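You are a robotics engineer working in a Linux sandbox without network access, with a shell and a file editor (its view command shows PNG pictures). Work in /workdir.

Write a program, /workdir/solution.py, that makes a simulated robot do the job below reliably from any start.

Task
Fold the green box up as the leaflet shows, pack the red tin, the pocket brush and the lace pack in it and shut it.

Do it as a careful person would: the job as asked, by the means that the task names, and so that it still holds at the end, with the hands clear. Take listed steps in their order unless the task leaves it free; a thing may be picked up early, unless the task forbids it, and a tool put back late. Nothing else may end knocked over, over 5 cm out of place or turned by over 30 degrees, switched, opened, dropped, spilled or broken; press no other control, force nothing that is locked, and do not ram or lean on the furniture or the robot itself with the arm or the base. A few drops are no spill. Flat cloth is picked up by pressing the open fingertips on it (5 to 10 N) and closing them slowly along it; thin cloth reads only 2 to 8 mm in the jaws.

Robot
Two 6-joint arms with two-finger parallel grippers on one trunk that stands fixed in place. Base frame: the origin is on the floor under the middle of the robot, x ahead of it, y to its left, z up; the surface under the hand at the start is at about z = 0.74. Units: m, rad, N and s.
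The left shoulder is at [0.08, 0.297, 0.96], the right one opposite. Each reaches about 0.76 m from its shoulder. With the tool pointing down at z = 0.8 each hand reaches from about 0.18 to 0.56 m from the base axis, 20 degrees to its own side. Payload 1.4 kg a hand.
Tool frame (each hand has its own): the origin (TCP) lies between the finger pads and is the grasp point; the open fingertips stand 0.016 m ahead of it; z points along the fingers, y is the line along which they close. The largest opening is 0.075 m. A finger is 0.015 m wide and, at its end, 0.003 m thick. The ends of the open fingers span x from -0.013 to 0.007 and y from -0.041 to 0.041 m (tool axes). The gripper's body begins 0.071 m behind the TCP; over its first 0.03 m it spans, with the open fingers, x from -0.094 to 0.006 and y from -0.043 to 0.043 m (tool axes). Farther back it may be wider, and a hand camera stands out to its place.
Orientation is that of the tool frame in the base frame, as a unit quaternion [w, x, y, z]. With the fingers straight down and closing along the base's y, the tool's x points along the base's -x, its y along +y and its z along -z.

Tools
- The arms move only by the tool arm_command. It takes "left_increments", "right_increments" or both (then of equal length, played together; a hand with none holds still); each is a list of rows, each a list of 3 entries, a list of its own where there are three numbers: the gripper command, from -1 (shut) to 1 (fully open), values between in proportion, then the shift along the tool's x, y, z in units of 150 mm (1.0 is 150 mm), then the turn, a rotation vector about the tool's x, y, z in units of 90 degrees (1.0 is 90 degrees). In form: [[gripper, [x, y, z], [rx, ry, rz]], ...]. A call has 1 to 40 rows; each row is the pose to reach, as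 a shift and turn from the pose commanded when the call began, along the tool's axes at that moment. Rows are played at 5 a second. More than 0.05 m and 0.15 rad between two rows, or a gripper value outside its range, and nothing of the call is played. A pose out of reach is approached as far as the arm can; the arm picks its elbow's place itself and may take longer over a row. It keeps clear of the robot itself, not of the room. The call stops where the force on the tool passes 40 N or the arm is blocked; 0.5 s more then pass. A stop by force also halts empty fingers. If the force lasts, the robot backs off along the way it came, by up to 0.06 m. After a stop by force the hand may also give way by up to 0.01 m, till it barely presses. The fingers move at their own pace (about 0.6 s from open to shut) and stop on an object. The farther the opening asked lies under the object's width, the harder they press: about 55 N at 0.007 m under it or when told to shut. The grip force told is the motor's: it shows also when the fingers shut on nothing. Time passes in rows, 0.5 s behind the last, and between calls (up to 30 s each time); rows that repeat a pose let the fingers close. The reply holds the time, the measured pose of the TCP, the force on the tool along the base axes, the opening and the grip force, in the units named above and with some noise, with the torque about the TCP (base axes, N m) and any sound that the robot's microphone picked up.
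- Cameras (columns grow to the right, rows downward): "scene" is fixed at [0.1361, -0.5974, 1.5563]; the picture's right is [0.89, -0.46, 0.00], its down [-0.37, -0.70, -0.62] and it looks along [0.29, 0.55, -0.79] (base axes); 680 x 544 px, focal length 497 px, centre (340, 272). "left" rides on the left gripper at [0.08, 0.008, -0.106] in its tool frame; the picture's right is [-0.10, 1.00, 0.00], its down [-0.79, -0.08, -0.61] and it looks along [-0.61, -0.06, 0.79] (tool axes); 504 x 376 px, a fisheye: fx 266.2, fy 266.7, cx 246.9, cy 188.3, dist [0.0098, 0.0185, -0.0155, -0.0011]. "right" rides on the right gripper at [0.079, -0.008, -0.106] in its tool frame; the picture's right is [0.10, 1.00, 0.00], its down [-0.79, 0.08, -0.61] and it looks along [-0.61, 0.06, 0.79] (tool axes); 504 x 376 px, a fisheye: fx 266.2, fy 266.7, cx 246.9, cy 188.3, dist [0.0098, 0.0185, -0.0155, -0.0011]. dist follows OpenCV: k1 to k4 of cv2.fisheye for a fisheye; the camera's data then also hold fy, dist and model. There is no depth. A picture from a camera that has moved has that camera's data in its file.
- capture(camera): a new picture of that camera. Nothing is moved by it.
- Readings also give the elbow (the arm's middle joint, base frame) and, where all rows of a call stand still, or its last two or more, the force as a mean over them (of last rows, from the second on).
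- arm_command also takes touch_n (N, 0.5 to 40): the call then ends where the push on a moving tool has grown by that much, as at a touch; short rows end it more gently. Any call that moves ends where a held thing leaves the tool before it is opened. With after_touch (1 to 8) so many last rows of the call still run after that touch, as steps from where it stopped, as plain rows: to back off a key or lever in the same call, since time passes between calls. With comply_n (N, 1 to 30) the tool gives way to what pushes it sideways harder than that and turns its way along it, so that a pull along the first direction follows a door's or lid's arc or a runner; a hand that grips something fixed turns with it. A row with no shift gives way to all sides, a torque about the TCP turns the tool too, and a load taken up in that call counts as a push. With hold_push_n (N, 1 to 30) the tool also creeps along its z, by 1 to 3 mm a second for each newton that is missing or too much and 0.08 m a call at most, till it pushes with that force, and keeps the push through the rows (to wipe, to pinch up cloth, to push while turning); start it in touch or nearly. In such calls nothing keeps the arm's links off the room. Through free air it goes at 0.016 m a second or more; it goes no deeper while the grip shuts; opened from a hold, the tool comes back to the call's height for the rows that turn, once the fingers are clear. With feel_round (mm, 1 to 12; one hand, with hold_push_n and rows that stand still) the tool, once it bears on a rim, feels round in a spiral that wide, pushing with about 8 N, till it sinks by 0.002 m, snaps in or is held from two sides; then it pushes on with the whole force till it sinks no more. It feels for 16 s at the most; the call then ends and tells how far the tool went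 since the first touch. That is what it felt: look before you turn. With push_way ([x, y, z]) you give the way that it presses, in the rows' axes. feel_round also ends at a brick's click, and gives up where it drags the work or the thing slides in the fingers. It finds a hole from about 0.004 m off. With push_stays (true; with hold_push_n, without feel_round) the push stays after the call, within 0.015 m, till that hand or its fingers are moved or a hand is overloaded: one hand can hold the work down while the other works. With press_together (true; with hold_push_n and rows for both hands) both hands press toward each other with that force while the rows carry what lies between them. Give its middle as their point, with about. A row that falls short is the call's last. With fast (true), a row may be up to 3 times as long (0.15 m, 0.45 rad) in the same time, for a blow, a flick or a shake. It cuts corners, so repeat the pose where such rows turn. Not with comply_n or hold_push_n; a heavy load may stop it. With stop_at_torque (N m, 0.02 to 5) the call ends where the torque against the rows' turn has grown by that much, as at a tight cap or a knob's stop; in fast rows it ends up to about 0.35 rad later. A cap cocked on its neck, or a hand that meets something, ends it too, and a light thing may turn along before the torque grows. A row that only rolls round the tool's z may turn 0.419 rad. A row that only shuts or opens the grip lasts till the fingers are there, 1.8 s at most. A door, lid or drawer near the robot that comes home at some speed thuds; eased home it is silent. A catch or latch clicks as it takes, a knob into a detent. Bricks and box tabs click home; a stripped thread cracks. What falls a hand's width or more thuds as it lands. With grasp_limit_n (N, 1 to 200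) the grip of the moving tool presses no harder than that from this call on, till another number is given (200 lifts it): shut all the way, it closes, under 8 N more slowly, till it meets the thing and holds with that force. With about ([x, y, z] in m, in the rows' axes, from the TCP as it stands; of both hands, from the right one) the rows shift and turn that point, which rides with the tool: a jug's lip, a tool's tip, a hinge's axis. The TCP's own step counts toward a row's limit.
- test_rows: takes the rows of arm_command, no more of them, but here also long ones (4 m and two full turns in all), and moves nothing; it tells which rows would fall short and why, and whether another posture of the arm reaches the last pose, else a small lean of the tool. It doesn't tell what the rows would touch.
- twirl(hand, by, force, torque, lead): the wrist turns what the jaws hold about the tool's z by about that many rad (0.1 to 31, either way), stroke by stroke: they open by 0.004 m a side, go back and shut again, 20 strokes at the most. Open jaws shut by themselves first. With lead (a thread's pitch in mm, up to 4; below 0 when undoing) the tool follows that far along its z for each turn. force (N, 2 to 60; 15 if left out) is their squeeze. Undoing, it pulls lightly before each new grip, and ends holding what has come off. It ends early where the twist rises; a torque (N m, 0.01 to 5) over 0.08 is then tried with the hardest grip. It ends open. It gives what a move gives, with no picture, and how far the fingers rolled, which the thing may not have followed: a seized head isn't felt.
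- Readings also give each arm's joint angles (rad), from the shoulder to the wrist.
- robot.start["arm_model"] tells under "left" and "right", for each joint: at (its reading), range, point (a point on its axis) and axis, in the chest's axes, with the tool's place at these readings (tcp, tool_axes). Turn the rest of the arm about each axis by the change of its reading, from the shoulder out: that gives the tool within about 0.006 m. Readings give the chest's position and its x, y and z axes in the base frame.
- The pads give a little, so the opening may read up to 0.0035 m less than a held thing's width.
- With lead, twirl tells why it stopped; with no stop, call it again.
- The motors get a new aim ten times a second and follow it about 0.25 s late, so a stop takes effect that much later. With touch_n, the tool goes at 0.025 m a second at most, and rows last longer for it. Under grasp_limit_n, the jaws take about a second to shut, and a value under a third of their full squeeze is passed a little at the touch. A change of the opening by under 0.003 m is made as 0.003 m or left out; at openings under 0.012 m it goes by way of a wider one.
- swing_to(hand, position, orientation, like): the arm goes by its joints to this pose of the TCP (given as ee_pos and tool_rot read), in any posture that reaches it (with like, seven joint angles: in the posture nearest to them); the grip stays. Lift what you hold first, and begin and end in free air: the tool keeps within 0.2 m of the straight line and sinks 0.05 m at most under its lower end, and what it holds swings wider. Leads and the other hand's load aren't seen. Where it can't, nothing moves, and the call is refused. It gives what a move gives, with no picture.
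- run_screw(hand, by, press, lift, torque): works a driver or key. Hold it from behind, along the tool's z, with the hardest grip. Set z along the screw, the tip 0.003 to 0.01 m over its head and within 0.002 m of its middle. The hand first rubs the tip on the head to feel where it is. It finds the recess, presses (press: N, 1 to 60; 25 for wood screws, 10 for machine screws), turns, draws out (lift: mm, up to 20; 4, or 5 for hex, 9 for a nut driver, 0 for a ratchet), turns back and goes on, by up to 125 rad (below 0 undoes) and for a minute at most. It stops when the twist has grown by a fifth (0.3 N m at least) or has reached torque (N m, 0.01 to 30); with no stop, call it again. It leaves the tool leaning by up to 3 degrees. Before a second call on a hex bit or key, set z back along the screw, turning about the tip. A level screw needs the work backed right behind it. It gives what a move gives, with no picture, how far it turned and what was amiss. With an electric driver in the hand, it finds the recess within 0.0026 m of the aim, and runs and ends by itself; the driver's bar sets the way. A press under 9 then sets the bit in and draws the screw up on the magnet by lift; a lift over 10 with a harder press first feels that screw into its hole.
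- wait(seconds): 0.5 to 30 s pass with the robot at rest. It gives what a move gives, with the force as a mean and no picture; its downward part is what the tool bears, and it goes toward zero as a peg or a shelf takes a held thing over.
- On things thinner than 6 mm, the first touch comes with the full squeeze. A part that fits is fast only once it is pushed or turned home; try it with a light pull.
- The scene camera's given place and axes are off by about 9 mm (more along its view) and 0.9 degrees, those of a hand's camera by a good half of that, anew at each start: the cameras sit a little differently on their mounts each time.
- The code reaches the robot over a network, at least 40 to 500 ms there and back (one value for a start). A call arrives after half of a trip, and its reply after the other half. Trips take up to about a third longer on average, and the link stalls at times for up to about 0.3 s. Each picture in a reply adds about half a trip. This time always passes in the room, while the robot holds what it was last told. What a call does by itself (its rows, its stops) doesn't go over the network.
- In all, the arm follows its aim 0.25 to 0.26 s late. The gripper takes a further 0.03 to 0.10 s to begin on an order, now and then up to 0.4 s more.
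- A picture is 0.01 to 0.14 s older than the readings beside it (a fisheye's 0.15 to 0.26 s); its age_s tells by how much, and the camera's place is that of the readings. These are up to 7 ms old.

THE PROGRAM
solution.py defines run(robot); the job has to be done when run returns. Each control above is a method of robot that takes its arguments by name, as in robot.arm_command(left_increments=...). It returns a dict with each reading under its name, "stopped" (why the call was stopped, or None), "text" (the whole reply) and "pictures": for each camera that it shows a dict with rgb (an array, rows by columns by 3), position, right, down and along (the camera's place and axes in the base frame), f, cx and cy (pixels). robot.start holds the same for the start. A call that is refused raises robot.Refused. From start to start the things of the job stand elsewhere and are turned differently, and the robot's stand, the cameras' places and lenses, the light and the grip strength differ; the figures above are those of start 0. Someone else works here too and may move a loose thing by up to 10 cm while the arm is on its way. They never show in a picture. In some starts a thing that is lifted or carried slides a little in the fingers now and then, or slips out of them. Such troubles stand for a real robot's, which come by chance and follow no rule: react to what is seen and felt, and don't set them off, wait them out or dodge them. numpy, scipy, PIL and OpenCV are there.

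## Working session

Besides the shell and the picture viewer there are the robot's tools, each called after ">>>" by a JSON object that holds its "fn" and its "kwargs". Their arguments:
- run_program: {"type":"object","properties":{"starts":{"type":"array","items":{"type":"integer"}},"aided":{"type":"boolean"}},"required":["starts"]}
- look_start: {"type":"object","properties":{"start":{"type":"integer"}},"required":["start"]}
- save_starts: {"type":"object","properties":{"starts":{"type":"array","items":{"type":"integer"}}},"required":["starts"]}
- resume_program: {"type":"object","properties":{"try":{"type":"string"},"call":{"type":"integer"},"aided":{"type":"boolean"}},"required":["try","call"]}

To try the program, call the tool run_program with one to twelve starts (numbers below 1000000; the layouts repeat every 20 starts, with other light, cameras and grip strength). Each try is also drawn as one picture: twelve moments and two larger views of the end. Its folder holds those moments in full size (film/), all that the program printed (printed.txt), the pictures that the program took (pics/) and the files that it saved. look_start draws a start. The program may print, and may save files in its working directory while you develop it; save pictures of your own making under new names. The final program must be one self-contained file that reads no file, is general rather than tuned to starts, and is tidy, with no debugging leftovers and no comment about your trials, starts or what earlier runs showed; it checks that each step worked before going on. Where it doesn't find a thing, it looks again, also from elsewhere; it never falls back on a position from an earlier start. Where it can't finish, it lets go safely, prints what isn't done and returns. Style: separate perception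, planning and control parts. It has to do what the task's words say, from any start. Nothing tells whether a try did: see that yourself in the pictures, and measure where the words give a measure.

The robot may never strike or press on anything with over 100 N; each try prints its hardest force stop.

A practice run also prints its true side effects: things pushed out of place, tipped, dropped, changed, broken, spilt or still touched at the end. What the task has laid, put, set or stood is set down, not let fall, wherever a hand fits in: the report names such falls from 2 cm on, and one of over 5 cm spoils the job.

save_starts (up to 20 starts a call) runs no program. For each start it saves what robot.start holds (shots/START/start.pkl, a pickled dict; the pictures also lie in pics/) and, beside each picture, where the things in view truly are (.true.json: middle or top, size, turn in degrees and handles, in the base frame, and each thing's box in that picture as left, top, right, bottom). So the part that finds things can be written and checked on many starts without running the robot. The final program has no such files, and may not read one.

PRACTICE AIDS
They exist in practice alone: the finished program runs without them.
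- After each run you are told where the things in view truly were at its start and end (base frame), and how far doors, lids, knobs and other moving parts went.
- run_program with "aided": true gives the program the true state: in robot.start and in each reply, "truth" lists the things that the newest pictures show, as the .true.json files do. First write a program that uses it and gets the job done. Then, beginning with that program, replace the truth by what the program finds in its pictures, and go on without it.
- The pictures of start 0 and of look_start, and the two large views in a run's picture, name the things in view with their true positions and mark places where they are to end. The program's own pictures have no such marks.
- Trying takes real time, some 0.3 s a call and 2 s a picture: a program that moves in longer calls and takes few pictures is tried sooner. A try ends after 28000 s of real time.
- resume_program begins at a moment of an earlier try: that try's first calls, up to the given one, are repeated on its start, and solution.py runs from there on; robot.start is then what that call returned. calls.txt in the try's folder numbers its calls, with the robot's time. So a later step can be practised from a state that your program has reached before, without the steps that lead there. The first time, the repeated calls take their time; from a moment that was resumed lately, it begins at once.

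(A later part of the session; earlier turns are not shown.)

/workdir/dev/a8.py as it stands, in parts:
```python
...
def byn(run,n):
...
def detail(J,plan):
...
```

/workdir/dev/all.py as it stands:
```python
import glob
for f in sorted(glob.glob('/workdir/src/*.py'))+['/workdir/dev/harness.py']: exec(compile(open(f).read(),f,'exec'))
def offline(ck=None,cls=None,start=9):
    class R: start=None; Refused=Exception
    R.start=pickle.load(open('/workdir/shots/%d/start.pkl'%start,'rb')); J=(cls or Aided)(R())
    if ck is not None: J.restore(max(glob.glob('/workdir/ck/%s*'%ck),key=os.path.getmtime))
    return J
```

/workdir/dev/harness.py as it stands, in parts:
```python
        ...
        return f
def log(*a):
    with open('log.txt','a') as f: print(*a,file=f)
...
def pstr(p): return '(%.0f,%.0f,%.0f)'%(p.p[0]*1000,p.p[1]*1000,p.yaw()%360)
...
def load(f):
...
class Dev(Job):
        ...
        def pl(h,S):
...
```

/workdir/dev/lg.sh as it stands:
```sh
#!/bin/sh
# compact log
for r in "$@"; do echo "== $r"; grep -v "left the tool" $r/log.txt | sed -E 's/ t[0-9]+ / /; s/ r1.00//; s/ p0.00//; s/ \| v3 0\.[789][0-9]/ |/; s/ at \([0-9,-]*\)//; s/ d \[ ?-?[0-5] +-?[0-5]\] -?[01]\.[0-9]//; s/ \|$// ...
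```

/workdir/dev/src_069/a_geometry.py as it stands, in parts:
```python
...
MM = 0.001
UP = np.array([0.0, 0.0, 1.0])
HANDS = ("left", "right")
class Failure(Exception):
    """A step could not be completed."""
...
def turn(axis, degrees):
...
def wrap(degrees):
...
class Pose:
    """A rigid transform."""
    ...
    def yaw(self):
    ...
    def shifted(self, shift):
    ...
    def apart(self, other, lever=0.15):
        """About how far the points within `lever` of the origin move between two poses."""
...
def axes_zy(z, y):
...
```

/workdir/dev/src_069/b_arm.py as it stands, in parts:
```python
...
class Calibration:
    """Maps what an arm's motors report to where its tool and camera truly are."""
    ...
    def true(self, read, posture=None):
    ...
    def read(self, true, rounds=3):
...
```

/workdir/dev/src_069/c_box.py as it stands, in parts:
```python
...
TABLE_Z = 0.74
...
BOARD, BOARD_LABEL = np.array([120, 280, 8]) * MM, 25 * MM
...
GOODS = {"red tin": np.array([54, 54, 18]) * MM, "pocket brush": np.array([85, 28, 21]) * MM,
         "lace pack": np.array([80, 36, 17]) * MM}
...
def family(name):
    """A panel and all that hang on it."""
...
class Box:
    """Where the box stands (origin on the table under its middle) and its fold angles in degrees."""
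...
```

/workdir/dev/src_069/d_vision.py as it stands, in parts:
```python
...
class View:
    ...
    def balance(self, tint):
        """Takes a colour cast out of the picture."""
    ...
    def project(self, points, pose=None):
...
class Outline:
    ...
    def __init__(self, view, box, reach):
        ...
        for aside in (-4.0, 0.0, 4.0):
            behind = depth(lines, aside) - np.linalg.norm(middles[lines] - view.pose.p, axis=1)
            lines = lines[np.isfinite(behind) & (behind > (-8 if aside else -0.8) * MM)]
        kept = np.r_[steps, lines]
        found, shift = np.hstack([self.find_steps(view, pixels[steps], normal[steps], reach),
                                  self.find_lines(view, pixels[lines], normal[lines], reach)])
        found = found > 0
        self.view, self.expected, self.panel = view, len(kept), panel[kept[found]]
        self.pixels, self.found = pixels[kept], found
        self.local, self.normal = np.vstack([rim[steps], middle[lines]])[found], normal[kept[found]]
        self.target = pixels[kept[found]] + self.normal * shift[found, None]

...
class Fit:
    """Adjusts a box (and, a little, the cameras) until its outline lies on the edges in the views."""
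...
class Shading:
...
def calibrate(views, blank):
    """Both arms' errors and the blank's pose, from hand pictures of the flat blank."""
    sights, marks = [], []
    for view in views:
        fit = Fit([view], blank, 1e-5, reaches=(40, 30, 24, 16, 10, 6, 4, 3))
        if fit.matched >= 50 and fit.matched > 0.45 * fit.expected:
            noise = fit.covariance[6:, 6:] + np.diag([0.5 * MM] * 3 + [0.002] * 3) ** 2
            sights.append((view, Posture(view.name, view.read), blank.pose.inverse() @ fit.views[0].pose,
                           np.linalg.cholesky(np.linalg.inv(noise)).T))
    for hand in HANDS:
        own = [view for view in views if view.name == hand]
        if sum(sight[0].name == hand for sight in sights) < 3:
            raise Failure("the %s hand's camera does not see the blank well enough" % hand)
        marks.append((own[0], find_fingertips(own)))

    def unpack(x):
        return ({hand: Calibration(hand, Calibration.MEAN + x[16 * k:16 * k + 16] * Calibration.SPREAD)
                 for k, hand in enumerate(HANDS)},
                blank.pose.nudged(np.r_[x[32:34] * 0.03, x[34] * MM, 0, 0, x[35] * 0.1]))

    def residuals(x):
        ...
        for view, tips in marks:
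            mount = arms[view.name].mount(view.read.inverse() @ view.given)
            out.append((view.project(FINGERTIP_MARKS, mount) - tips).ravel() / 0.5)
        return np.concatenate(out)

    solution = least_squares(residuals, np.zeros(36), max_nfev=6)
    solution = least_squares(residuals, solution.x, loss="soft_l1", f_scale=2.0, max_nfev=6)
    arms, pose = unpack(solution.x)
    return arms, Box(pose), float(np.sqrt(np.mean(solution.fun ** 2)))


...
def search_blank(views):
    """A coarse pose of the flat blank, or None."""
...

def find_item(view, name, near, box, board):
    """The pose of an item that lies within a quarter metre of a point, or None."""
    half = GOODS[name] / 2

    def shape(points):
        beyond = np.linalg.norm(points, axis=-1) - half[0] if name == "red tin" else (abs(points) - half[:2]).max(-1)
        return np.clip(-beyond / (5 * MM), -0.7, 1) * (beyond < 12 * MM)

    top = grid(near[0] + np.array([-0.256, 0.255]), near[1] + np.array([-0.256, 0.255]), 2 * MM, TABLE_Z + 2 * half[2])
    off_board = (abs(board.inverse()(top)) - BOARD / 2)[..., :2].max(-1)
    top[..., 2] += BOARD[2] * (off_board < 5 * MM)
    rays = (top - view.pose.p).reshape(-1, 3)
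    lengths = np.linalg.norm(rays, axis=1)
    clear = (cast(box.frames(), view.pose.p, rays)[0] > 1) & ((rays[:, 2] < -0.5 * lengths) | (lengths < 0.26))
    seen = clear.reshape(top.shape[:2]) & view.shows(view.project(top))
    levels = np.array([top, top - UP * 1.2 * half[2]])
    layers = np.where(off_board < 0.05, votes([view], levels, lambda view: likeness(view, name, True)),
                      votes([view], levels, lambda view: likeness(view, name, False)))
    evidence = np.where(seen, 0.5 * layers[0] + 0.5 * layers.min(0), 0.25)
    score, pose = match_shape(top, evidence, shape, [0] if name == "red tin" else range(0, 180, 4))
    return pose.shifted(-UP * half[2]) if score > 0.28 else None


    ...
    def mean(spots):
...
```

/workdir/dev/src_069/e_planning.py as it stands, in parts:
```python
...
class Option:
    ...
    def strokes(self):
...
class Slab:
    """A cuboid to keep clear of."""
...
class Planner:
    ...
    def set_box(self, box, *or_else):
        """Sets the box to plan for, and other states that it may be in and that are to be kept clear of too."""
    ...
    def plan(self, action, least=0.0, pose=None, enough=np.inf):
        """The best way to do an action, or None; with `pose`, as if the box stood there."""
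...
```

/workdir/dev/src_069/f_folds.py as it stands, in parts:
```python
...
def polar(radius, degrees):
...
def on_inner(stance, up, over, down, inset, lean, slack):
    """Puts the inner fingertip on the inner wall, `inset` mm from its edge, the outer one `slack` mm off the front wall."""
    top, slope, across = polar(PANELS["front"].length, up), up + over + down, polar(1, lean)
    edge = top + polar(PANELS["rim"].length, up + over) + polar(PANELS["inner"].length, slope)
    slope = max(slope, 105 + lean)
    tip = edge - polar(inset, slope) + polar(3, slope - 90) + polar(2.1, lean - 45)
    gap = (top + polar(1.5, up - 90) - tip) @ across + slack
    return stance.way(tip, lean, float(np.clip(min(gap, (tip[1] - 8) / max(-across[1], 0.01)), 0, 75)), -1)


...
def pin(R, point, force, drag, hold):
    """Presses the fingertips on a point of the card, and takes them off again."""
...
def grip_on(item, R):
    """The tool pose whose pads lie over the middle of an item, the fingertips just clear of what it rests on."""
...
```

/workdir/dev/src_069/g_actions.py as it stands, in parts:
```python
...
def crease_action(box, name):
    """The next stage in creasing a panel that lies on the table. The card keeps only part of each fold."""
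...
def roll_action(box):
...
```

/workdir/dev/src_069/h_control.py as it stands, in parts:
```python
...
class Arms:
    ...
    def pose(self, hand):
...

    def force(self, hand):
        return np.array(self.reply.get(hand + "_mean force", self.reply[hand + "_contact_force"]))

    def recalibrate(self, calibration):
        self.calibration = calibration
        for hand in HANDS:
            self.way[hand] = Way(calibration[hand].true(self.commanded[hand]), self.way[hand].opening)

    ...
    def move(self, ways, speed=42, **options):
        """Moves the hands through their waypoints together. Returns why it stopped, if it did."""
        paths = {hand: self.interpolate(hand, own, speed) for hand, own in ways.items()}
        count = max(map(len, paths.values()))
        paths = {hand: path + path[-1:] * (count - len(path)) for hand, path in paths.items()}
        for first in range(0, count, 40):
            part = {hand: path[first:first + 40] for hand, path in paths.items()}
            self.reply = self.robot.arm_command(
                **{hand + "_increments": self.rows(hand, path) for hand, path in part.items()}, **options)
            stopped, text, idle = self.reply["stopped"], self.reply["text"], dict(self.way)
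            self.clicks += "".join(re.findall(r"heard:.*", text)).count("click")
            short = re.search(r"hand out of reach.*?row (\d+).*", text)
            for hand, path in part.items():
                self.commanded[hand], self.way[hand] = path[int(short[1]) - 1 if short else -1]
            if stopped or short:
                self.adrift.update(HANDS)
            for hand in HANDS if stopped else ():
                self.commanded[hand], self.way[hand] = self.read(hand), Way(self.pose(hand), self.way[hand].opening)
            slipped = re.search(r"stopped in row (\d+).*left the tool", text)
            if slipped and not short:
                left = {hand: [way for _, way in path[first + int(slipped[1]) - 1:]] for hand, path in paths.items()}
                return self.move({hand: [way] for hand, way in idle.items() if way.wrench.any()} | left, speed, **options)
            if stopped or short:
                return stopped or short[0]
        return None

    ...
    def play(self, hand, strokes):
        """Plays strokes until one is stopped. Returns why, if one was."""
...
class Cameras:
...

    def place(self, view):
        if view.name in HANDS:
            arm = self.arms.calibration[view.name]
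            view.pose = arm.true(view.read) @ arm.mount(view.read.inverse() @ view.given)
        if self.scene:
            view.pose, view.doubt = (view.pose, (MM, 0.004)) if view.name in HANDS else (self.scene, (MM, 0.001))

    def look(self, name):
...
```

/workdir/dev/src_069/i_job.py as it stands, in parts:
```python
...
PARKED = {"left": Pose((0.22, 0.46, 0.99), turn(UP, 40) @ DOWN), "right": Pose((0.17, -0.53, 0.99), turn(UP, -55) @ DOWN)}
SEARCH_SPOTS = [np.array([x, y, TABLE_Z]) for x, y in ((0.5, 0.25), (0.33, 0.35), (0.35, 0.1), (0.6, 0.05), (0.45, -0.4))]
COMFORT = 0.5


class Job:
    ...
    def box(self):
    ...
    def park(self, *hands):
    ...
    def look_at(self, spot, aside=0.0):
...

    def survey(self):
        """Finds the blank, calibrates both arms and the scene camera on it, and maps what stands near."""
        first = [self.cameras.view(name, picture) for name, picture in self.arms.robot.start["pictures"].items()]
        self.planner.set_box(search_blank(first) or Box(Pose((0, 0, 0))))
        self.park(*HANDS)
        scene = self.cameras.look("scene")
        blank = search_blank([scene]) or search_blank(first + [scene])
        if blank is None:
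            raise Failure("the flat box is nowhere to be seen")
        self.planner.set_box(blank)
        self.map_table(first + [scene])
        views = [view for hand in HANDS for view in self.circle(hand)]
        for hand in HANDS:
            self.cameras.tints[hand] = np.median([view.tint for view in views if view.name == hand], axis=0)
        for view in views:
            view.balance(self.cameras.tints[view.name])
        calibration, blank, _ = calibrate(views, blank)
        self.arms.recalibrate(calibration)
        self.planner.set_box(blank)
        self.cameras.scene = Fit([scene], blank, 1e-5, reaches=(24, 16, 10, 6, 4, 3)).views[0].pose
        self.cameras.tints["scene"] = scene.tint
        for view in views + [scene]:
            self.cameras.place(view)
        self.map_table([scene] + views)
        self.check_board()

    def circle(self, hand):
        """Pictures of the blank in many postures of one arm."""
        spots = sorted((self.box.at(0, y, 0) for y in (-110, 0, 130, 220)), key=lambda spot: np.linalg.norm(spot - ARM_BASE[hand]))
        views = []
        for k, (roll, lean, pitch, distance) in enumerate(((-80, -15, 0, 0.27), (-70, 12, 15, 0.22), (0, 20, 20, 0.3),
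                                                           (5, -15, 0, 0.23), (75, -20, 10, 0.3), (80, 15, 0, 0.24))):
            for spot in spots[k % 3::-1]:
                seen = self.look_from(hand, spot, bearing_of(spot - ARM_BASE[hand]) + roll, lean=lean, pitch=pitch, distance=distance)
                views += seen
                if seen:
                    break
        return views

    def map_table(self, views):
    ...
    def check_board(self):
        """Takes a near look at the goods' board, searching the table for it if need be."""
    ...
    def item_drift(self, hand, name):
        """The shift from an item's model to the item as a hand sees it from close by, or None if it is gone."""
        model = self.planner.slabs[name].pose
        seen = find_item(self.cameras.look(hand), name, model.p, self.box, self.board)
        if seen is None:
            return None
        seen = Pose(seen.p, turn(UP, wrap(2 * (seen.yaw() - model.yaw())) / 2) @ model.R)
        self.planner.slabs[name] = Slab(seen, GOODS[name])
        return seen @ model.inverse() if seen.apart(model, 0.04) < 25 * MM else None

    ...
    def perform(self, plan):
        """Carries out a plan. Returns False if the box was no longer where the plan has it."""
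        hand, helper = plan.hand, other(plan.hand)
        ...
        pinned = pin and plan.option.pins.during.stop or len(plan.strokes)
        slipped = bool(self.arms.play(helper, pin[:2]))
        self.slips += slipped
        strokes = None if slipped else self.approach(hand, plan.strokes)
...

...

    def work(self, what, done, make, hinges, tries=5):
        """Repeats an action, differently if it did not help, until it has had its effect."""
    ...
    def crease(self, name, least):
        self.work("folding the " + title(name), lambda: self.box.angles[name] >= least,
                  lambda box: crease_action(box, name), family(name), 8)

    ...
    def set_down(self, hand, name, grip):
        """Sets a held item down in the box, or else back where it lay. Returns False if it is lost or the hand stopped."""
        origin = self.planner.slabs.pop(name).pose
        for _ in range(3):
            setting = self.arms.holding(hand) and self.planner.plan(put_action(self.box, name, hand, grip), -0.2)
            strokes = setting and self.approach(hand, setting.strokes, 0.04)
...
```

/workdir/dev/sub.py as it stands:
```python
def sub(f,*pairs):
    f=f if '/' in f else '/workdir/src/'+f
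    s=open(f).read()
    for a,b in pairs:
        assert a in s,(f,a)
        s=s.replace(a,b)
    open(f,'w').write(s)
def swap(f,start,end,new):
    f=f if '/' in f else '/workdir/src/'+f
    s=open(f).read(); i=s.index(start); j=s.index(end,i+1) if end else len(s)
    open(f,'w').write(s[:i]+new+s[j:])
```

```bash
cd /workdir; cp -r src dev/src_069; for r in runs/069*; do echo "== $r"; grep -v "left the tool" $r/log.txt | grep -E "stopped|FAILED|MOVED|TILT|  !|None|rake|shut |roll |seat " | grep -v DONE | sed -E 's/ t[0-9]+ / /; s/ r1.00//; s/ p0.00//; s/ at \([0-9,-]*\)//; s/arm_command //' | cut -c1-130 | tr '\n' ';'; echo; grep goods $r/log.txt | awk '{$1=$2=$3=$4="";print}' | tail -n 9 | tr -s ' ' | tr '\n' ';'; echo; done
```

```text
== runs/069_start22
  ! 504 heard: click, click;521 o44 roll l r0.80 p0.08#2 pin ~1 ~2: fr89 ri90 in90 fe+86 fe-86 TRUE ri80 in99 | v5 0.92 d [ 0 -7] -1.0;542 o46 seat r#0 ~2: fe-84 | v5 0.93 d [0 0] 0.0;924 o87 shut r p0.26#41 pin ~6 ~2: ba86 li94 fl90 be+90 w+90 be-90 w-90 | v5 0.82 d [1 0] 0.1;
 red tin [-134.9 -350. 17. ] 0; red tin [-42.3 3.8 9. ] 0; pocket brush [ -61.1 -316.8 18.5] 0; pocket brush [18.9 26.7 10.5] 5; lace pack [ 8.4 -277.8 16.5] 0; lace pack [ 12.1 -22.2 8.5] 13;
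== runs/069_start23
  ! 336 left hand out of reach, approached as far as the arm can: row 11 (row 11: the arm would meet the robot's body; short by 0.;  stopped left hand out of reach, approached as far as  [ 1.4 -2.  -0. ];  ! 357 left hand out of reach, approached as far as the arm can: row 11 (row 11: the arm would meet the robot's body; short by 0.;  stopped left hand out of reach, approached as far as  [ 1.  -1.  -0.1];  ! 514 heard: click, click;533 o46 roll l r0.76#0 pin ~2 ~1: fr89 ri94 in92 fe+86 fe-85 TRUE ri81 | v5 0.90 d [  2 -10] -0.5;554 o48 seat r#0 ~1:  TRUE fe-90 | v5 0.92 d [1 1] 0.1;888 o88 drag r#0 ~MOVED: ba38 | v3 0.79 d [ 0 -1] 0.0;926 o93 shut r r0.87 p0.39#51 pin ~2 ~MOVED: be+88 be-90 | v3 0.74 d [-1  1] 0.3;985 o96 shut r r0.97 p0.39#51 pin ~1 ~2: ba85 li93 fl90 be+90 w+90 w-90 | v5 0.82 d [ 0 13] 1.7;
 red tin [-127.8 -465.3 17. ] 0; red tin [-50. 7.6 9. ] 0; pocket brush [ -44.8 -450.1 18.5] 0; pocket brush [27.4 29.9 10.5] 0; lace pack [ 31.7 -429.5 16.5] 0; lace pack [ 28.9 -19.3 8.5] 0;
== runs/069_start24
  ! 523 heard: click, click;540 o48 roll l r0.72 p0.08#2 pin ~1 ~1: fr88 ri98 in89 TRUE ri81 in98 | v5 0.92 d [  2 -14] 0.0;561 o50 seat r#0 ~0: ri102 in84 TRUE ri93 | v5 0.91 d [1 0] -0.1;966 o93 shut r p0.31#49 pin ~1 ~4: ba86 li90 fl93 w+90 w-90 | v5 0.74 d [-1 11] 0.3;
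 red tin [ -2.1 -273.9 17. ] 0; red tin [-44. 1.8 9. ] 0; pocket brush [ -75. -310.3 18.5] 0; pocket brush [26.1 32.3 10.5] 0; lace pack [-146. -340.6 16.5] 0; lace pack [ 25.2 -21.8 8.5] 0;
== runs/069_start25
  ! 489 heard: click, click;506 o44 roll l r0.94 p0.08#2 pin ~1 ~3: fr88 ri93 in90 TRUE ri81 in98 | v5 0.91 d [  1 -11] -0.7;527 o46 seat r#0 ~2: ri94 | v5 0.93 d [-1  1] 0.1;909 o87 shut r p0.26#41 pin ~4 ~1: ba87 li89 fl94 be+90 w+90 w-90 TRUE li92 | v5 0.77 d [ 2 -1] -0.4;
 red tin [-186.5 -220.5 17. ] 0; red tin [-56.1 2.7 9. ] 0; pocket brush [-134.4 -285.5 18.5] 0; pocket brush [27.5 30.4 10.5] 0; lace pack [ -82.6 -346.4 16.5] 0; lace pack [ 19.1 -22.6 8.5] 0;
== runs/069_start27
160 o13 press r#9 ~MOVED:  | v3 0.99 d [0 1] -0.0;  ! 560 heard: click, click;577 o50 roll l r0.90 p0.08#2 pin ~3 ~3: fr89 ri95 in90 fe+86 s-91 TRUE ri79 in100 | v5 0.83 d [ 1 -6] 0.1;598 o52 seat r#0 ~2: ri98 s-89 | v5 0.90 d [-2  0] -0.2;  ! 800 stopped in row 4 (right hand): the arm was blocked (hand on something outside); the commanded pose is now the measured one;  stopped right stopped in row 4 (right hand): the arm w [0. 0. 0.];1022 o97 shut r r0.86 p0.27#34 pin ~6 ~5: ba86 li93 fl90 be+90 w+90 be-90 | v5 0.83 d [1 1] 0.2;
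 red tin [ -43. -423.4 17. ] 0; red tin [-51.5 6.5 9. ] 0; pocket brush [-109.8 -372.8 18.5] 0; pocket brush [22.8 28.5 10.5] 0; lace pack [-169.8 -324.9 16.5] 0; lace pack [ 18.5 -22.4 8.5] 0;
== runs/069_start28
  ! 514 heard: click, click;531 o46 roll l r0.87#0 pin ~1 ~2: fr89 ri92 in90 TRUE ri80 in99 | v5 0.84 d [-1 -9] -0.2;552 o48 seat r#0 ~2:  | v5 0.86 d [0 0] -0.0;  transfer rake left 0.77 (0.02, 20, 90);  transfer rake left 0.61 (np.float64(0.09039907259285351), 44, 90);977 o95 shut r r0.81 p0.31#49 pin ~4 ~1: ba86 li90 fl92 be+90 w+90 w-90 | v5 0.80 d [ 3 -1] -1.2;
 red tin [-121.1 -378. 17. ] 0; red tin [-53.5 5.2 9. ] 0; pocket brush [-204.8 -370.9 18.5] 0; pocket brush [-184.4 -372.3 18.5] 0; pocket brush [26.2 33.5 10.5] 0; lace pack [-279.3 -356.6 16.5] 0; lace pack [-204.5 -372.9 16.5] 0; lace pack [ 19.9 -20.1 8.5] 0;
== runs/069_start29
530 o52 roll l p0.17#4 pin ~1 ~MOVED: fr2 ri-7 in24 TRUE ri-0 | v5 0.89 d [-2  0] -0.0;  ! 593 heard: click, click;612 o55 roll l r0.99 p0.17#4 pin ~1 ~0: fr89 ri97 in89 fe+87 TRUE ri81 in98 | v5 0.89 d [ 2 -9] 0.2;633 o57 seat r#0 ~0: ri100 in86 | v5 0.93 d [2 1] -0.1;1041 o100 shut r p0.31#49 pin ~7 ~3: ba86 li92 fl90 be+90 w+90 be-90 w-90 TRUE li94 | v5 0.76 d [ 2 -4] -0.3;
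 red tin [ -80.2 -371.8 17. ] 0; red tin [-42.3 5.4 9. ] 0; pocket brush [ -75.9 -289.3 18.5] 0; pocket brush [24.5 33.1 10.5] 0; lace pack [ -73.1 -208.2 16.5] 0; lace pack [ 14.9 -22.7 8.5] 13;
== runs/069_start32
  ! 492 heard: click, click;511 o44 roll l r0.92 p0.08#2 pin ~1 ~3: fr89 ri97 in89 fe+87 TRUE ri80 in99 | v5 0.92 d [  0 -10] -0.0;532 o46 seat r#0 ~2: ri99 in87 | v5 0.87 d [0 0] -0.2;922 o90 drag r#0 ~MOVED: w+97 | v3 0.58 d [-1  0] -0.1;997 o95 shut r p0.31#49 pin ~2 ~2: ba86 li94 fl90 be+90 w+90 w-90 | v5 0.83 d [ 1 -2] -1.5;
 red tin [ -14.6 -297.4 17. ] 0; red tin [-49.2 6.4 9. ] 0; pocket brush [ -91.3 -265.1 18.5] 0; pocket brush [28.2 29.6 10.5] 0; lace pack [-160.6 -231.4 16.5] 0; lace pack [ 31.1 -19.6 8.5] 0;
== runs/069_start35
330 o30 ear r#0 pin ~1 ~MOVED:  | v3 0.91 d [-2  0] -0.2;386 o37 ear r r0.83#0 pin ~MOVED:  | v3 0.92 d [ 0 -1] -0.0;  ! 535 heard: click, click;  ! 536 left hand out of reach, approached as far as the arm can: row 4 (row 4: the arm would meet the other arm; short by 0.01 m ;  stopped left hand out of reach, approached as far as  [-0.1  2.4  0.7];  ! 537 left hand out of reach, approached as far as the arm can: row 1 (row 1: the arm would meet the other arm; short by 0.01 m ;555 o49 roll l r0.65#0 pin ~1 ~5: fr89 ri92 in90 s-90 TRUE ri79 in100 | v5 0.83 d [ 2 -6] -0.8;576 o51 seat r#0 ~4: ri95 fe+87 | v5 0.91 d [0 0] 0.1;771 o72 lift r p0.10#18 pin ~1 ~MOVED: li-2 | v3 0.89 d [-1 -2] -0.0;984 o95 shut r r0.99 p0.31#49 pin ~5 ~3: ba85 li94 fl90 be+90 w+90 w-90 | v5 0.80 d [ 1 -6] -1.0;
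 red tin [ -73.5 -367.4 17. ] 0; red tin [-51.8 4.1 9. ] 0; pocket brush [ 5.4 -346.6 18.5] 0; pocket brush [23.1 30.2 10.5] 0; lace pack [ 77.4 -312.2 16.5] 0; lace pack [ 26.1 -24.2 8.5] 0;
== runs/069_start36
  ! 479 heard: click, click;496 o42 roll l r0.81 p0.08#2 pin ~1 ~3: fr89 ri92 in90 fe+85 TRUE ri81 in98 | v5 0.85 d [  1 -11] -0.5;517 o44 seat r#0 ~1: ri95 | v5 0.92 d [0 1] -0.0;1025 o97 shut r r0.98 p0.26#41 pin ~3 ~2: ba86 li93 fl90 w+90 w-90 | v5 0.77 d [1 5] 0.5;
 red tin [ 36.5 -326.2 17. ] 0; red tin [-51.8 5.3 9. ] 0; pocket brush [ -42.9 -320. 18.5] 0; pocket brush [30.8 32.5 10.5] 0; lace pack [-120.3 -313.6 16.5] 0; lace pack [ 29.1 -20.5 8.5] 0;
== runs/069_start39
  ! 382 right hand out of reach, approached as far as the arm can: row 13 (row 13: the arm would meet the other arm; short by 0.00;  stopped right hand out of reach, approached as far as  [-2.2 -5.3 -2. ];  ! 538 heard: click, click;555 o49 roll l r0.59 p0.17#4 pin ~2 ~3: fr88 ri90 in90 fe+91 fe-90 TRUE ri79 in100 | v5 0.87 d [ 0 -2] -0.4;576 o51 seat r#0 ~2: ri92 | v5 0.89 d [-2  0] -0.2;  item drift None;965 o94 shut r r0.87 p0.31#49 pin ~2 ~3: ba87 li92 fl90 w+90 w-90 | v5 0.87 d [2 1] -0.5;
 red tin [ 39.5 -252.2 17. ] 0; red tin [-44.3 8.8 9. ] 0; pocket brush [ 119.5 -249.6 18.5] 0; pocket brush [29.7 30.9 10.5] 0; lace pack [ 198.1 -212.5 16.5] 0; lace pack [ 199.7 -232.4 16.5] 0; lace pack [ 32.3 -20.8 8.5] 0;
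== runs/069_start51
373 o34 ear r p0.07#6 pin ~3 ~MOVED:  | v3 0.92 d [0 0] -0.0;  ! 487 stopped in row 5 (left hand): the force on the tool passed its limit at 40 N (the readings are from after the stop); the c;  stopped left stopped in row 5 (left hand): the force  [0. 0. 0.];507 o49 roll l r0.27 p0.08#9 pin ~1 ~2: fr2 ri-7 in17 TRUE ri0 | v5 0.92 d [0 9] -0.0;  ! 586 heard: click, click;605 o54 roll l r0.36 p0.17#4 pin ~1 ~2: fr89 ri95 in91 fe+86 TRUE ri81 in98 | v5 0.90 d [  1 -13] 0.2;626 o56 seat r#0 ~4: ri98 in88 | v5 0.93 d [0 0] 0.0;1085 o107 shut r r0.95 p0.31#49 pin ~0 ~1: ba85 li92 fl90 be+90 w+90 w-90 | v5 0.86 d [ 1 -4] -1.0;
 red tin [-185.8 -139. 17. ] 0; red tin [-202.3 -132. 17. ] 0; red tin [-59.8 11.7 9. ] 0; pocket brush [ -65.2 -181.3 18.5] 0; pocket brush [28.8 30.4 10.5] 0; lace pack [ 13.4 -178.1 16.5] 0; lace pack [ 28.8 -21.8 8.5] 0; red tin [-57.4 8.2 9. ] 0; red tin [-43.5 3.5 9. ] 0;
```

```bash
cd /workdir; grep transfer runs/069_start2[2579]/log.txt | cut -c6- | tr '\n' ';'; cat > dev/b8.py <<'E'
exec(open('/workdir/dev/all.py').read())
ims=[]
def draw(v,p,name):
    im=np.ascontiguousarray(v.rgb[...,::-1]).copy(); h=GOODS[name]/2
    pts=np.array([[a,b,1] for a,b in((1,1),(1,-1),(-1,-1),(-1,1))]) if name!='red tin' else np.array([[*polar(1,a),1] for a in range(0,360,15)])
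    cv2.polylines(im,[v.project(p(pts*h)).astype(np.int32)],True,(0,0,255)); c=v.project(p.p).astype(int)
    im=cv2.copyMakeBorder(im,120,120,100,100,0); return im[c[1]:c[1]+240,c[0]:c[0]+200]
for r in (22,29,25,27,32,36):
    f=sorted(glob.glob('/workdir/runs/069_start%d/gap*.pkl'%r))[-1]; name='lace pack'; k=int(f[-7:-4])
    d=load(f); v=d['views'][0]; p=d['slabs'][name].pose
    e=load(f[:-10]+'app%03d.pkl'%(k+1)); w=e['views'][0]
    ck=[c for c in map(lambda g:pickle.load(open(g,'rb')),sorted(glob.glob('/workdir/ck/*'),key=os.path.getmtime)[-700:]) if np.allclose(c['own']['off'],d['off'])][0]
    T=Calibration(w.name,ck['cal'][w.name]).true(w.read)
    I=Slab(Pose((0,0,0),axes_zy(UP,T.R[:,1])),GOODS[name]); q=Pose(T.p-grip_on(I,T.R).p,I.pose.R)
    ims.append(np.vstack([draw(v,p,name),draw(w,q,name)]))
cv2.imwrite('/tmp/o.png',np.hstack(ims))
E
python3 dev/b8.py
```

```text
069_start22/log.txt:  transfer pick left 0.84 (300, 0, 8);069_start22/log.txt:  transfer pick left 0.76 (180, -12, -8);069_start22/log.txt:  transfer pick left 0.61 (180, -34, 8);069_start25/log.txt:  transfer pick left 0.84 (0, -24, 0);069_start25/log.txt:  transfer pick left 0.84 (0, 0, -8);069_start25/log.txt:  transfer pick left 0.61 (0, -34, 8);069_start27/log.txt:  transfer pick left 0.84 (0, -24, 0);069_start27/log.txt:  transfer pick left 0.76 (0, -12, -8);069_start27/log.txt:  transfer pick left 0.77 (0, -34, 0);069_start29/log.txt:  transfer pick left 0.84 (0, 0, 8);069_start29/log.txt:  transfer pick left 0.92 (0, -12, 0);069_start29/log.txt:  transfer pick left 0.61 (0, -34, 8);
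```

View /tmp/o.png

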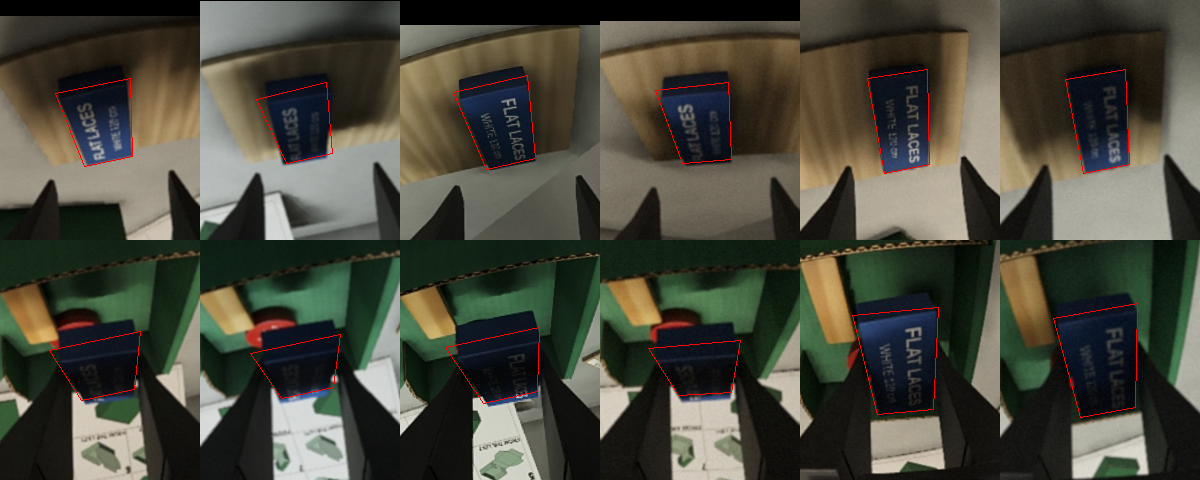

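```bash
cd /workdir; python3 - <<'E'
exec(open('dev/sub.py').read())
sub('d_vision.py',('''def find_item(view, name, near, box, board):
    """The pose of an item that lies within a quarter metre of a point, or None."""
''','''def match_item(view, name, near, box, board, level=0.0):
    """How well and where an item's shape fits best within a quarter metre of a point, `level` above where it should rest."""
'''),("2 * MM, TABLE_Z + 2 * half[2])","2 * MM, TABLE_Z + level)"),
("top[..., 2] += BOARD[2] * (off_board < 5 * MM)","top[..., 2] += BOARD[2] * (off_board < 5 * MM) + 2 * half[2]"),
('''    return pose.shifted(-UP * half[2]) if score > 0.28 else None
''','''    return score, pose.shifted(-UP * half[2])


def find_item(view, name, near, box, board, levels=(0,)):
    """The pose of an item, or None. From close by, its size in the picture tells at which of some `levels` (mm) it lies."""
    found = [(*match_item(view, name, near, box, board, level * MM), level) for level in levels]
    score, pose, _ = max(found, key=lambda match: match[0] - 1e-4 * match[2] ** 2)
    return pose if score > 0.28 else None
'''))
E
cat > dev/b9.py <<'E'
exec(open('/workdir/dev/all.py').read())
out=[]
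for r in sorted(glob.glob('/workdir/runs/069*')):
    tl=[l for l in open(r+'/log.txt') if 'transfer' in l]
    for f,l in zip(sorted(glob.glob(r+'/gap*.pkl')),tl):
        if 'rake' in l: continue
        d=load(f); v=d['views'][0]; name=min([n for n in GOODS if n in d['slabs']],key=lambda n:np.linalg.norm(d['slabs'][n].pose.p-v.read.p))
        L=np.arange(-12,13,4); s=np.array([match_item(v,name,d['slabs'][name].pose.p,d['box'],d['board'],z*MM)[0] for z in L]); c=np.polyfit(L,s,2)
        out.append((name[:3],eval(l[l.index('('):])[1],round(-c[1]/2/c[0]),round(-c[0]*1e4,1),r[-2:]))
for n in('red','poc','lac'): print(n,' '.join('t%d:%d(%.1f)#%s'%o[1:] for o in sorted(out) if o[0]==n))
E
time python3 dev/b9.py
```

```text
red t-34:1(4.8)#51 t-34:2(4.7)#51 t-24:2(3.2)#25 t-24:4(3.5)#28 t-24:4(3.9)#36 t-24:5(3.8)#23 t-24:5(4.2)#27 t-24:5(4.2)#32 t-24:5(4.2)#35 t-24:7(3.9)#39 t-24:8(2.8)#51 t0:0(1.9)#22 t0:0(2.2)#29 t0:2(1.8)#24
poc t-12:-8(1.6)#22 t-12:-6(1.7)#29 t-12:-6(1.8)#35 t-12:-5(2.6)#24 t-12:-3(2.0)#51 t-12:-2(1.6)#28 t-12:-1(2.0)#23 t-12:2(1.7)#27 t-12:3(1.3)#39 t0:-5(1.8)#25 t0:-2(1.2)#36 t0:1(1.4)#32
lac t-34:-2(4.6)#22 t-34:1(4.6)#29 t-34:2(4.2)#27 t-34:2(4.3)#25 t-34:9(2.3)#23 t-34:14(1.7)#35 t-34:150(0.2)#39 t-24:-2(3.7)#24 t-24:2(3.1)#28 t-12:1(2.3)#36 t-12:3(2.6)#32 t-12:4(2.7)#51 t-12:11(2.3)#39
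real	1m28.777s
user	1m20.923s
sys	0m5.778s
```

```bash
cd /workdir; cp dev/src_069/d_vision.py src/; python3 - <<'E'
exec(open('dev/sub.py').read())
sub('i_job.py',('''        seen = Pose(seen.p, turn(UP, wrap(2 * (seen.yaw() - model.yaw())) / 2) @ model.R)
''','''        shortfall = self.arms.pose(hand).R[:, 2] * [1, 1, 0] * SLANT_SHORTFALL
        seen = Pose(seen.p + shortfall, turn(UP, wrap(2 * (seen.yaw() - model.yaw())) / 2) @ model.R)
'''),('COMFORT = 0.5\n','COMFORT = 0.5  # a plan worth less than this is a reason to slide the box to a better place\nSLANT_SHORTFALL = 17 * MM  # a slanted hand comes down short of an item by this times the sine of its slant\n'))
E
sh dev/lg.sh runs/069_start27 | tr ';' '\n' | grep -A4 -B3 "! 800"; sed -n 796,803p runs/069_start27/calls.txt | cut -c1-150; echo;  sh dev/lg.sh runs/069_start51 | tr ';' '\n' | grep -A6 -B6 "! 487"; grep -E "^(4|5|6)[0-9][0-9] " runs/069_start51/log.txt | grep -o "^[0-9]* \|at ([0-9,-]*)" | tr '\n' ' '; sed -n 452,489p runs/069_start51/calls.txt | cut -c1-70 | tail -8; echo; sh dev/lg.sh runs/069_start23 | tr ';' '\n' | grep -A9 -B2 "! 336" | cut -c1-100;  sh dev/lg.sh runs/069_start39 | tr ';' '\n' | grep -A5 -B2 "! 382"| cut -c1-100
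```

```text
753 o68 fold r#0 ~3: w+95 TRUE fl61
774 o70 pry r#45 ~4: w-22 TRUE fl61
793 o72 swing r#0: w-75 TRUE fl61
  ! 800 stopped in row 4 (right hand): the arm was blocked (hand on something outside)
 the commanded pose is now the measured one
  stopped right stopped in row 4 (right hand): the arm w [0. 0. 0.]
810 o74 fold r#18: w-92 TRUE fl61 w-88 | d [20 -4] -9.1
811 DONE crease_lid fr90 ri94 in86 fl61 s+90 fe+90 be+88 w+94 s-90 fe-90 be-88 w-88
796 1555.0 s capture
797 1557.1 s arm_command
798 1560.9 s arm_command
799 1569.7 s arm_command
800 1571.6 s arm_command
801 1574.2 s arm_command
802 1577.0 s arm_command
803 1577.8 s swing_to

397 o37 ear r p0.07#6 pin ~4: fe+91
413 o39 drag r#90: 
439 o42 ear r r0.63#0 pin ~3: fe-91
440 DONE turn_ears s+92 fe+89 be+88 s-90 fe-89 be-89
461 o44 pry r r0.81 p0.45#2 ~4: in14
477 o46 drag r#90: 
  ! 487 stopped in row 5 (left hand): the force on the tool passed its limit at 40 N (the readings are from after the stop)
 the commanded p
  stopped left stopped in row 5 (left hand): the force  [0. 0. 0.]
507 o49 roll l r0.27 p0.08#9 pin: fr2 ri-7 in17 TRUE ri0 | v5 0.92 d [0 9] -0.0
523 o51 drag r#90:  TRUE ri0
  ! 586 heard: click, click
605 o54 roll l r0.36 p0.17#4 pin: fr89 ri95 in91 fe+86 TRUE ri81 in98 | v5 0.90 d [  1 -13] 0.2
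413  at (375,-254,218) 439  at (375,-254,218) 440  461  at (374,-253,218) 477  at (386,-164,194) 507  at (388,-173,194) 523  at (374,-176,187) 605  at (371,-163,187) 626  at (371,-163,187) 627  644  at (392,-101,178) 665  at (391,-103,178) 684  at (391,-33,178) 482 1123.6 s arm_command
483 1132.4 s arm_command
484 1135.3 s arm_command
485 1136.5 s wait
486 1136.7 s capture
487 1138.7 s arm_command
488 1140.6 s arm_command
489 1143.1 s arm_command

314 o28 ear r#0 pin: fe+90 fe--17
330 o30 drag r#90: 
  ! 336 left hand out of reach, approached as far as the arm can: row 11 (row 11: the arm would meet
 short by 0.008 m and 
  stopped left hand out of reach, approached as far as  [ 1.4 -2.  -0. ]
351 o32 ear r r0.75#0 pin ~3: 
  ! 357 left hand out of reach, approached as far as the arm can: row 11 (row 11: the arm would meet
 short by 0.006 m and 
  stopped left hand out of reach, approached as far as  [ 1.  -1.  -0.1]
372 o34 ear r r0.71#0 pin ~3: 
396 o37 ear r r0.72#0 pin ~3: fe-90
397 DONE turn_ears s+92 fe+89 be+88 s-89 fe-89 be-89
355 o32 ear r#0 pin: fe+90
371 o34 drag r p0.02#105 ~3: 
  ! 382 right hand out of reach, approached as far as the arm can: row 13 (row 13: the arm would mee
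 short by 0.006 m and 0.
  stopped right hand out of reach, approached as far as  [-2.2 -5.3 -2. ]
395 o37 ear r r0.70#0 pin: fe-26 | d [5 7] 1.0
419 o40 ear r#0 pin: fe-88
420 DONE turn_ears s+91 fe+89 be+89 s-88 fe-88 be-89
```

```bash
cd /workdir; cat > dev/c1.py <<'E'
__name__='x'
exec(open('/workdir/dev/a8.py').read())
import json
log=lambda *a:None
for r in sorted(glob.glob('/workdir/runs/06[59]*')):
    k=int(r.split('start')[1])%20; T={}
    for f in glob.glob(f'/workdir/shots/{k}/pics/*.true.json'):
        d=json.load(open(f)); T|={t['name']:t for t in d.get('things',d.get('truth'))}
    s=pickle.load(open(r+'/sur001.pkl','rb'))['truth']; g=sorted(glob.glob(r+'/goo*.pkl')); g=pickle.load(open(g[0],'rb'))['truth'] if g else s
    D=lambda a,n:round(1000*np.linalg.norm(np.array(a[n]['centre'])-T[n]['centre']))
    big=[m.group(0) for m in re.finditer(r'(\w+) [rl]\b.* d \[ *(-?\d+) +(-?\d+)\]',open(r+'/log.txt').read()) if math.hypot(int(m[2]),int(m[3]))>18]
    print(r[-2:],D(s,'green box'),[D(g,n) for n in GOODS],[b[:6]+b[-12:] for b in big],end='; ')
print()
J=byn('069_start51',477); pl=J.planner.plan(roll_action(J.box),.05); print(pl.rating,{k:pstr(v.pose) for k,v in J.planner.slabs.items()},J.robot.truth['goods board'],J.off*1000)
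pl.strokes=pl.strokes[:2]; detail(J,pl); print(pl.strokes[0].ways[1].pose.p*1000,pl.strokes[0].ways[1].opening)
E
python3 dev/c1.py; grep -h "left the tool" runs/069*/log.txt | sed -E 's/[0-9]+/N/g' | sort | uniq -c | cut -c1-220
```

```text
20 1 [1, 1, 0] ['swing  d [-39   2]']; 21 0 [0, 0, 0] []; 30 0 [0, 0, 0] ['shut r5) d [13 82]', 'shut r d [-22 -60]', 'shut r d [-32 -71]']; 31 0 [0, 0, 0] []; 33 0 [0, 0, 0] ['swing  d [-38   5]', 'swing 6) d [55  0]']; 34 0 [0, 0, 0] ['shut r5) d [37 75]', 'shut r d [-26 -66]']; 37 0 [0, 0, 0] []; 38 0 [39, 0, 0] []; 22 0 [0, 0, 0] []; 23 0 [0, 0, 0] []; 24 0 [0, 0, 1] []; 25 0 [0, 0, 0] []; 27 0 [0, 0, 0] ['fold r8) d [20 -4]']; 28 0 [0, 0, 0] ['swing 3) d [31 -3]']; 29 0 [0, 0, 0] ['swing  d [-47   5]', 'swing  d [-51   5]']; 32 0 [0, 0, 0] []; 35 0 [1, 1, 1] []; 36 0 [0, 0, 1] ['swing 5) d [30 -2]']; 39 0 [0, 0, 0] []; 51 0 [1, 1, 1] ['swing  d [  2 -69]']; 
0.2688917483491688 {'board': '(512,108,81)', 'goods': '(512,108,81)', 'leaflet': '(779,-292,4)'} {'name': 'goods board', 'centre': [0.52, 0.082, 0.744], 'size': [0.12, 0.28, 0.008], 'yaw': 79.0, 'tilt': 0, 'foot_top_z': [0.74, 0.748]} [12.  16.1 -0.6  0.   0.  37.2]
0 margin 0.10 clear 35 self 15 [-49.4  20.7 146.8 -21.3  -3.7 112.3]
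0 margin 0.10 clear 21 self 12 [-49.4  30.2 147.  -31.1  -3.7 112.3]
0 margin 0.10 clear 21 self 12 [-49.4  30.2 147.  -31.1  -3.7 112.3]
1 margin 0.12 clear 26 self 15 [-50.6  31.2 144.4 -29.5  -3.1 111.3]
1 margin 0.15 clear 70 self 30 [-52.6  20.5 138.9 -13.4  -2.  109.7]
1 margin 0.19 clear 68 self 57 [-55.4  19.6 128.3  -2.1  -0.5 107.2]
1 margin 0.22 clear 67 self 68 [-57.6  22.9 118.9   4.    0.6 105.4]
1 margin 0.24 clear 69 self 74 [-59.1  27.5 111.    7.3   1.4 104.1]
1 margin 0.25 clear 67 self 77 [-59.8  30.2 107.1   8.4   1.8 103.5]
[334.7  49.5 749.9] 0.0
     11   ! N arm_command stopped in row N (left hand): the held thing left the tool; the commanded pose is now the measured one
     56   ! N arm_command stopped in row N (right hand): the held thing left the tool; the commanded pose is now the measured one
```

```bash
cd /workdir; python3 - <<'E'
exec(open('dev/sub.py').read())
sub('f_folds.py',('''    slope = max(slope, 105 + lean)
    tip = edge - polar(inset, slope) + polar(3, slope - 90) + polar(2.1, lean - 45)
''','''    slope = max(slope, 105 + lean)
    inset = min(inset, edge[1] - 2.5) if slope < 90 else inset
    tip = edge - polar(inset, slope) + polar(3, slope - 90) + polar(2.1, lean - 45)
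'''))
sub('d_vision.py',("        self.pixels, self.found = pixels[kept], found\n",""),
('''    """Both arms' errors and the blank's pose, from hand pictures of the flat blank."""''','''    """Both arms' errors and the blank's pose, from hand pictures of the flat blank; None if too few of them show it."""'''),
('''            raise Failure("the %s hand's camera does not see the blank well enough" % hand)''','            return None'),
("    return arms, Box(pose), float(np.sqrt(np.mean(solution.fun ** 2)))","    return arms, Box(pose)"))
swap('h_control.py','    def force(self','    def recalibrate','')
sub('/workdir/dev/harness.py',("def log(*a):","Arms.force=lambda self,hand:np.array(self.reply.get(hand+'_mean force',self.reply[hand+'_contact_force']))\ndef log(*a):"))
swap('i_job.py','    def survey(self)','    def circle','''    def survey(self):
        """Finds the blank, calibrates both arms and the scene camera on it, and maps what stands near."""
        first = [self.cameras.view(name, picture) for name, picture in self.arms.robot.start["pictures"].items()]
        self.planner.set_box(search_blank(first) or Box(Pose()))
        if not any(self.measure_blank(earlier) for earlier in (first, [], [])):
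            raise Failure("the flat box cannot be made out")
        self.check_board()

    def find_blank(self, scene, earlier):
        """A coarse pose of the blank from the scene picture, or if need be from the hands' pictures too."""
        blank = search_blank([scene]) or search_blank([scene] + earlier)
        return blank or search_blank([scene] + [view for spot in BOX_SPOTS for view in self.look_at(spot)])

    def measure_blank(self, earlier):
        """One round of the survey. Returns False if the blank was not seen well or did not lie still."""
        self.park(*HANDS)
        self.cameras.scene = None
        scene = self.cameras.look("scene")
        blank = self.find_blank(scene, earlier)
        if blank is None:
            return False
        self.planner.set_box(blank)
        self.map_table(earlier + [scene])
        views = [view for hand in HANDS for view in self.circle(hand)]
        self.cameras.learn_tints(views + [scene])
        calibrated = calibrate(views, blank)
        if calibrated is None:
            return False
        self.arms.recalibrate(calibrated[0])
        self.planner.set_box(calibrated[1])
        self.cameras.scene = Fit([scene], self.box, 1e-5, reaches=(24, 16, 10, 6, 4, 3)).views[0].pose
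        for view in views + [scene]:
            self.cameras.place(view)
        self.map_table([scene] + views)
        self.park(*HANDS)
        before, after = (Fit([view], self.box, 0.01) for view in (scene, self.cameras.look("scene")))
        return after.matched > 0.75 * before.matched and after.box.pose.apart(before.box.pose) < 3 * MM

''')
sub('h_control.py',('''    def place(self, view):''','''    def learn_tints(self, views):
        """Settles each camera's colour cast as the median over some views."""
        self.tints = {name: np.median([view.tint for view in views if view.name == name], axis=0)
                      for name in {view.name for view in views}}
        for view in views:
            view.balance(self.tints[view.name])

    def place(self, view):'''))
sub('i_job.py',('SEARCH_SPOTS','GOODS_SPOTS'),
('COMFORT = 0.5 ','BOX_SPOTS = [np.array([x, y, TABLE_Z]) for x, y in ((0.42, -0.4), (0.45, -0.15), (0.42, 0.15))]\nCOMFORT = 0.5 '),
('''        slipped = bool(self.arms.play(helper, pin[:2]))
''','''        slipped = bool(self.arms.play(helper, pin[:2])) and self.arms.pose(helper).apart(pin[1].ways[-1].pose, 0) > 5 * MM
'''),
('def work(self, what, done, make, hinges, tries=5):','def work(self, what, done, make, hinges, tries=7):'),
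('lambda box: crease_action(box, name), family(name), 8)','lambda box: crease_action(box, name), family(name), 10)'),
('''            self.planner.slabs.pop(name)
        self.work("shutting''','''            self.planner.slabs.pop(name)
        self.slips = 0
        self.work("shutting'''))
E
sed -n '/^class View/,/^def grid/p' src/d_vision.py; sh dev/mk.sh x1
```

```text
class View:
    """One picture with its lens and the best known pose of its camera."""

    def __init__(self, picture, name, tint=None):
        self.name, self.rgb = name, np.asarray(picture["rgb"])
        u, _, vt = np.linalg.svd(np.column_stack([picture["right"], picture["down"], picture["along"]]))
        self.given = self.pose = Pose(picture["position"], u @ vt)
        self.focal = np.array([picture["f"], picture.get("fy", picture["f"])], float)
        self.centre = np.array([picture["cx"], picture["cy"]], float)
        self.lens = np.array(picture["dist"], float) if picture.get("model") == "fisheye" else None
        self.doubt = (0.02, 0.08)
        self.read = None
        self.blocked = np.zeros(self.rgb.shape[:2], np.float32)
        self.balance(self.table_tint() if tint is None else tint)

    def balance(self, tint):
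        """Takes a colour cast out of the picture."""
        self.tint, self.colour = tint, (self.rgb / tint).astype(np.float32)
        r, g, b = self.colour.transpose(2, 0, 1)
        self.green = cv2.GaussianBlur(np.minimum(g - r, 2 * (g - b)) / (g + r + 14), (0, 0), 0.7)
        self.bright = cv2.GaussianBlur(np.ascontiguousarray(g), (0, 0), 0.6)

    def table_tint(self):
        """The colour in which the grey table shows."""
        pixels = self.project(grid((0.27, 0.6), (-0.55, 0.3), 0.01, TABLE_Z))
        colours = sample(self.rgb.astype(np.float32), pixels[self.shows(pixels)]) + 1
        tints = colours / colours[:, 1:2]
        tints = tints[(colours[:, 1] > 60) & (tints[:, 0] > 0.86) & (tints[:, 2] > 0.72)]
        return np.median(tints, axis=0) if len(tints) > 30 else np.ones(3)

    def stretch(self, angle):
        a2 = angle * angle
        return 1 + a2 * (self.lens[0] + a2 * (self.lens[1] + a2 * (self.lens[2] + a2 * self.lens[3])))

    def project(self, points, pose=None):
        pose = pose or self.pose
        q = (np.asarray(points, float) - pose.p) @ pose.R
        if self.lens is None:
            return q[..., :2] / np.maximum(q[..., 2:], 1e-3) * self.focal + self.centre
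        r = np.linalg.norm(q[..., :2], axis=-1) + 1e-12
        angle = np.minimum(np.arctan2(r, q[..., 2]), 1.5)
        return q[..., :2] * (angle * self.stretch(angle) / r)[..., None] * self.focal + self.centre

    def rays(self, pixels):
        m = (np.asarray(pixels, float) - self.centre) / self.focal
        r = np.linalg.norm(m, axis=-1) + 1e-12
        angle = np.arctan(r) if self.lens is None else np.minimum(r, 1.5)
        for _ in range(0 if self.lens is None else 5):
            angle = np.minimum(r / self.stretch(angle), 1.5)
        return np.concatenate([m * (np.sin(angle) / r)[..., None], np.cos(angle)[..., None]], -1) @ self.pose.R.T

    def block(self, centres, radii, own=False):
        """Marks the parts of the picture that some balls hide."""
        if own:
            kept = np.r_[:FINGER_COUNT + 15]
            centres, radii = centres[kept], radii[kept] + np.where(kept < FINGER_COUNT, 2 * MM, 5 * MM)
        ring = np.radians(np.arange(0, 360, 30))
        ring = np.outer(np.cos(ring), self.pose.R[:, 0]) + np.outer(np.sin(ring), self.pose.R[:, 1])
        rims = self.project(centres[:, None] + ring * radii[:, None, None]).astype(np.int32)
        ahead = (centres - self.pose.p) @ self.pose.R[:, 2] > radii
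        half = FINGER_COUNT // 2
        groups = [np.r_[:half], np.r_[half:2 * half], np.r_[2 * half:2 * half + 12]]
        groups += [np.r_[k - 1, k] for k in range(2 * half + 13, len(centres)) if k != 2 * half + 18]
        for group in groups:
            if ahead[group].any():
                cv2.fillConvexPoly(self.blocked, cv2.convexHull(rims[group[ahead[group]]].reshape(-1, 2)), 1.0)

    def block_slab(self, slab):
        corners = slab.pose(np.array(list(itertools.product((-1, 1), (-1, 1), (0.5, 1)))) * slab.half)
        cv2.fillConvexPoly(self.blocked, cv2.convexHull(np.clip(self.project(corners), -1e4, 1e4).astype(np.int32)), 1.0)

    def shows(self, pixels, border=4):
        height, width = self.blocked.shape
        inside = np.all((pixels > border) & (pixels < np.array([width, height]) - 1 - border), -1)
        if self.lens is not None:
            inside &= np.linalg.norm((pixels - self.centre) / self.focal, axis=-1) < 1.06
        return inside & (sample(self.blocked, pixels) < 0.5)


def grid(xs, ys, step, z):
```

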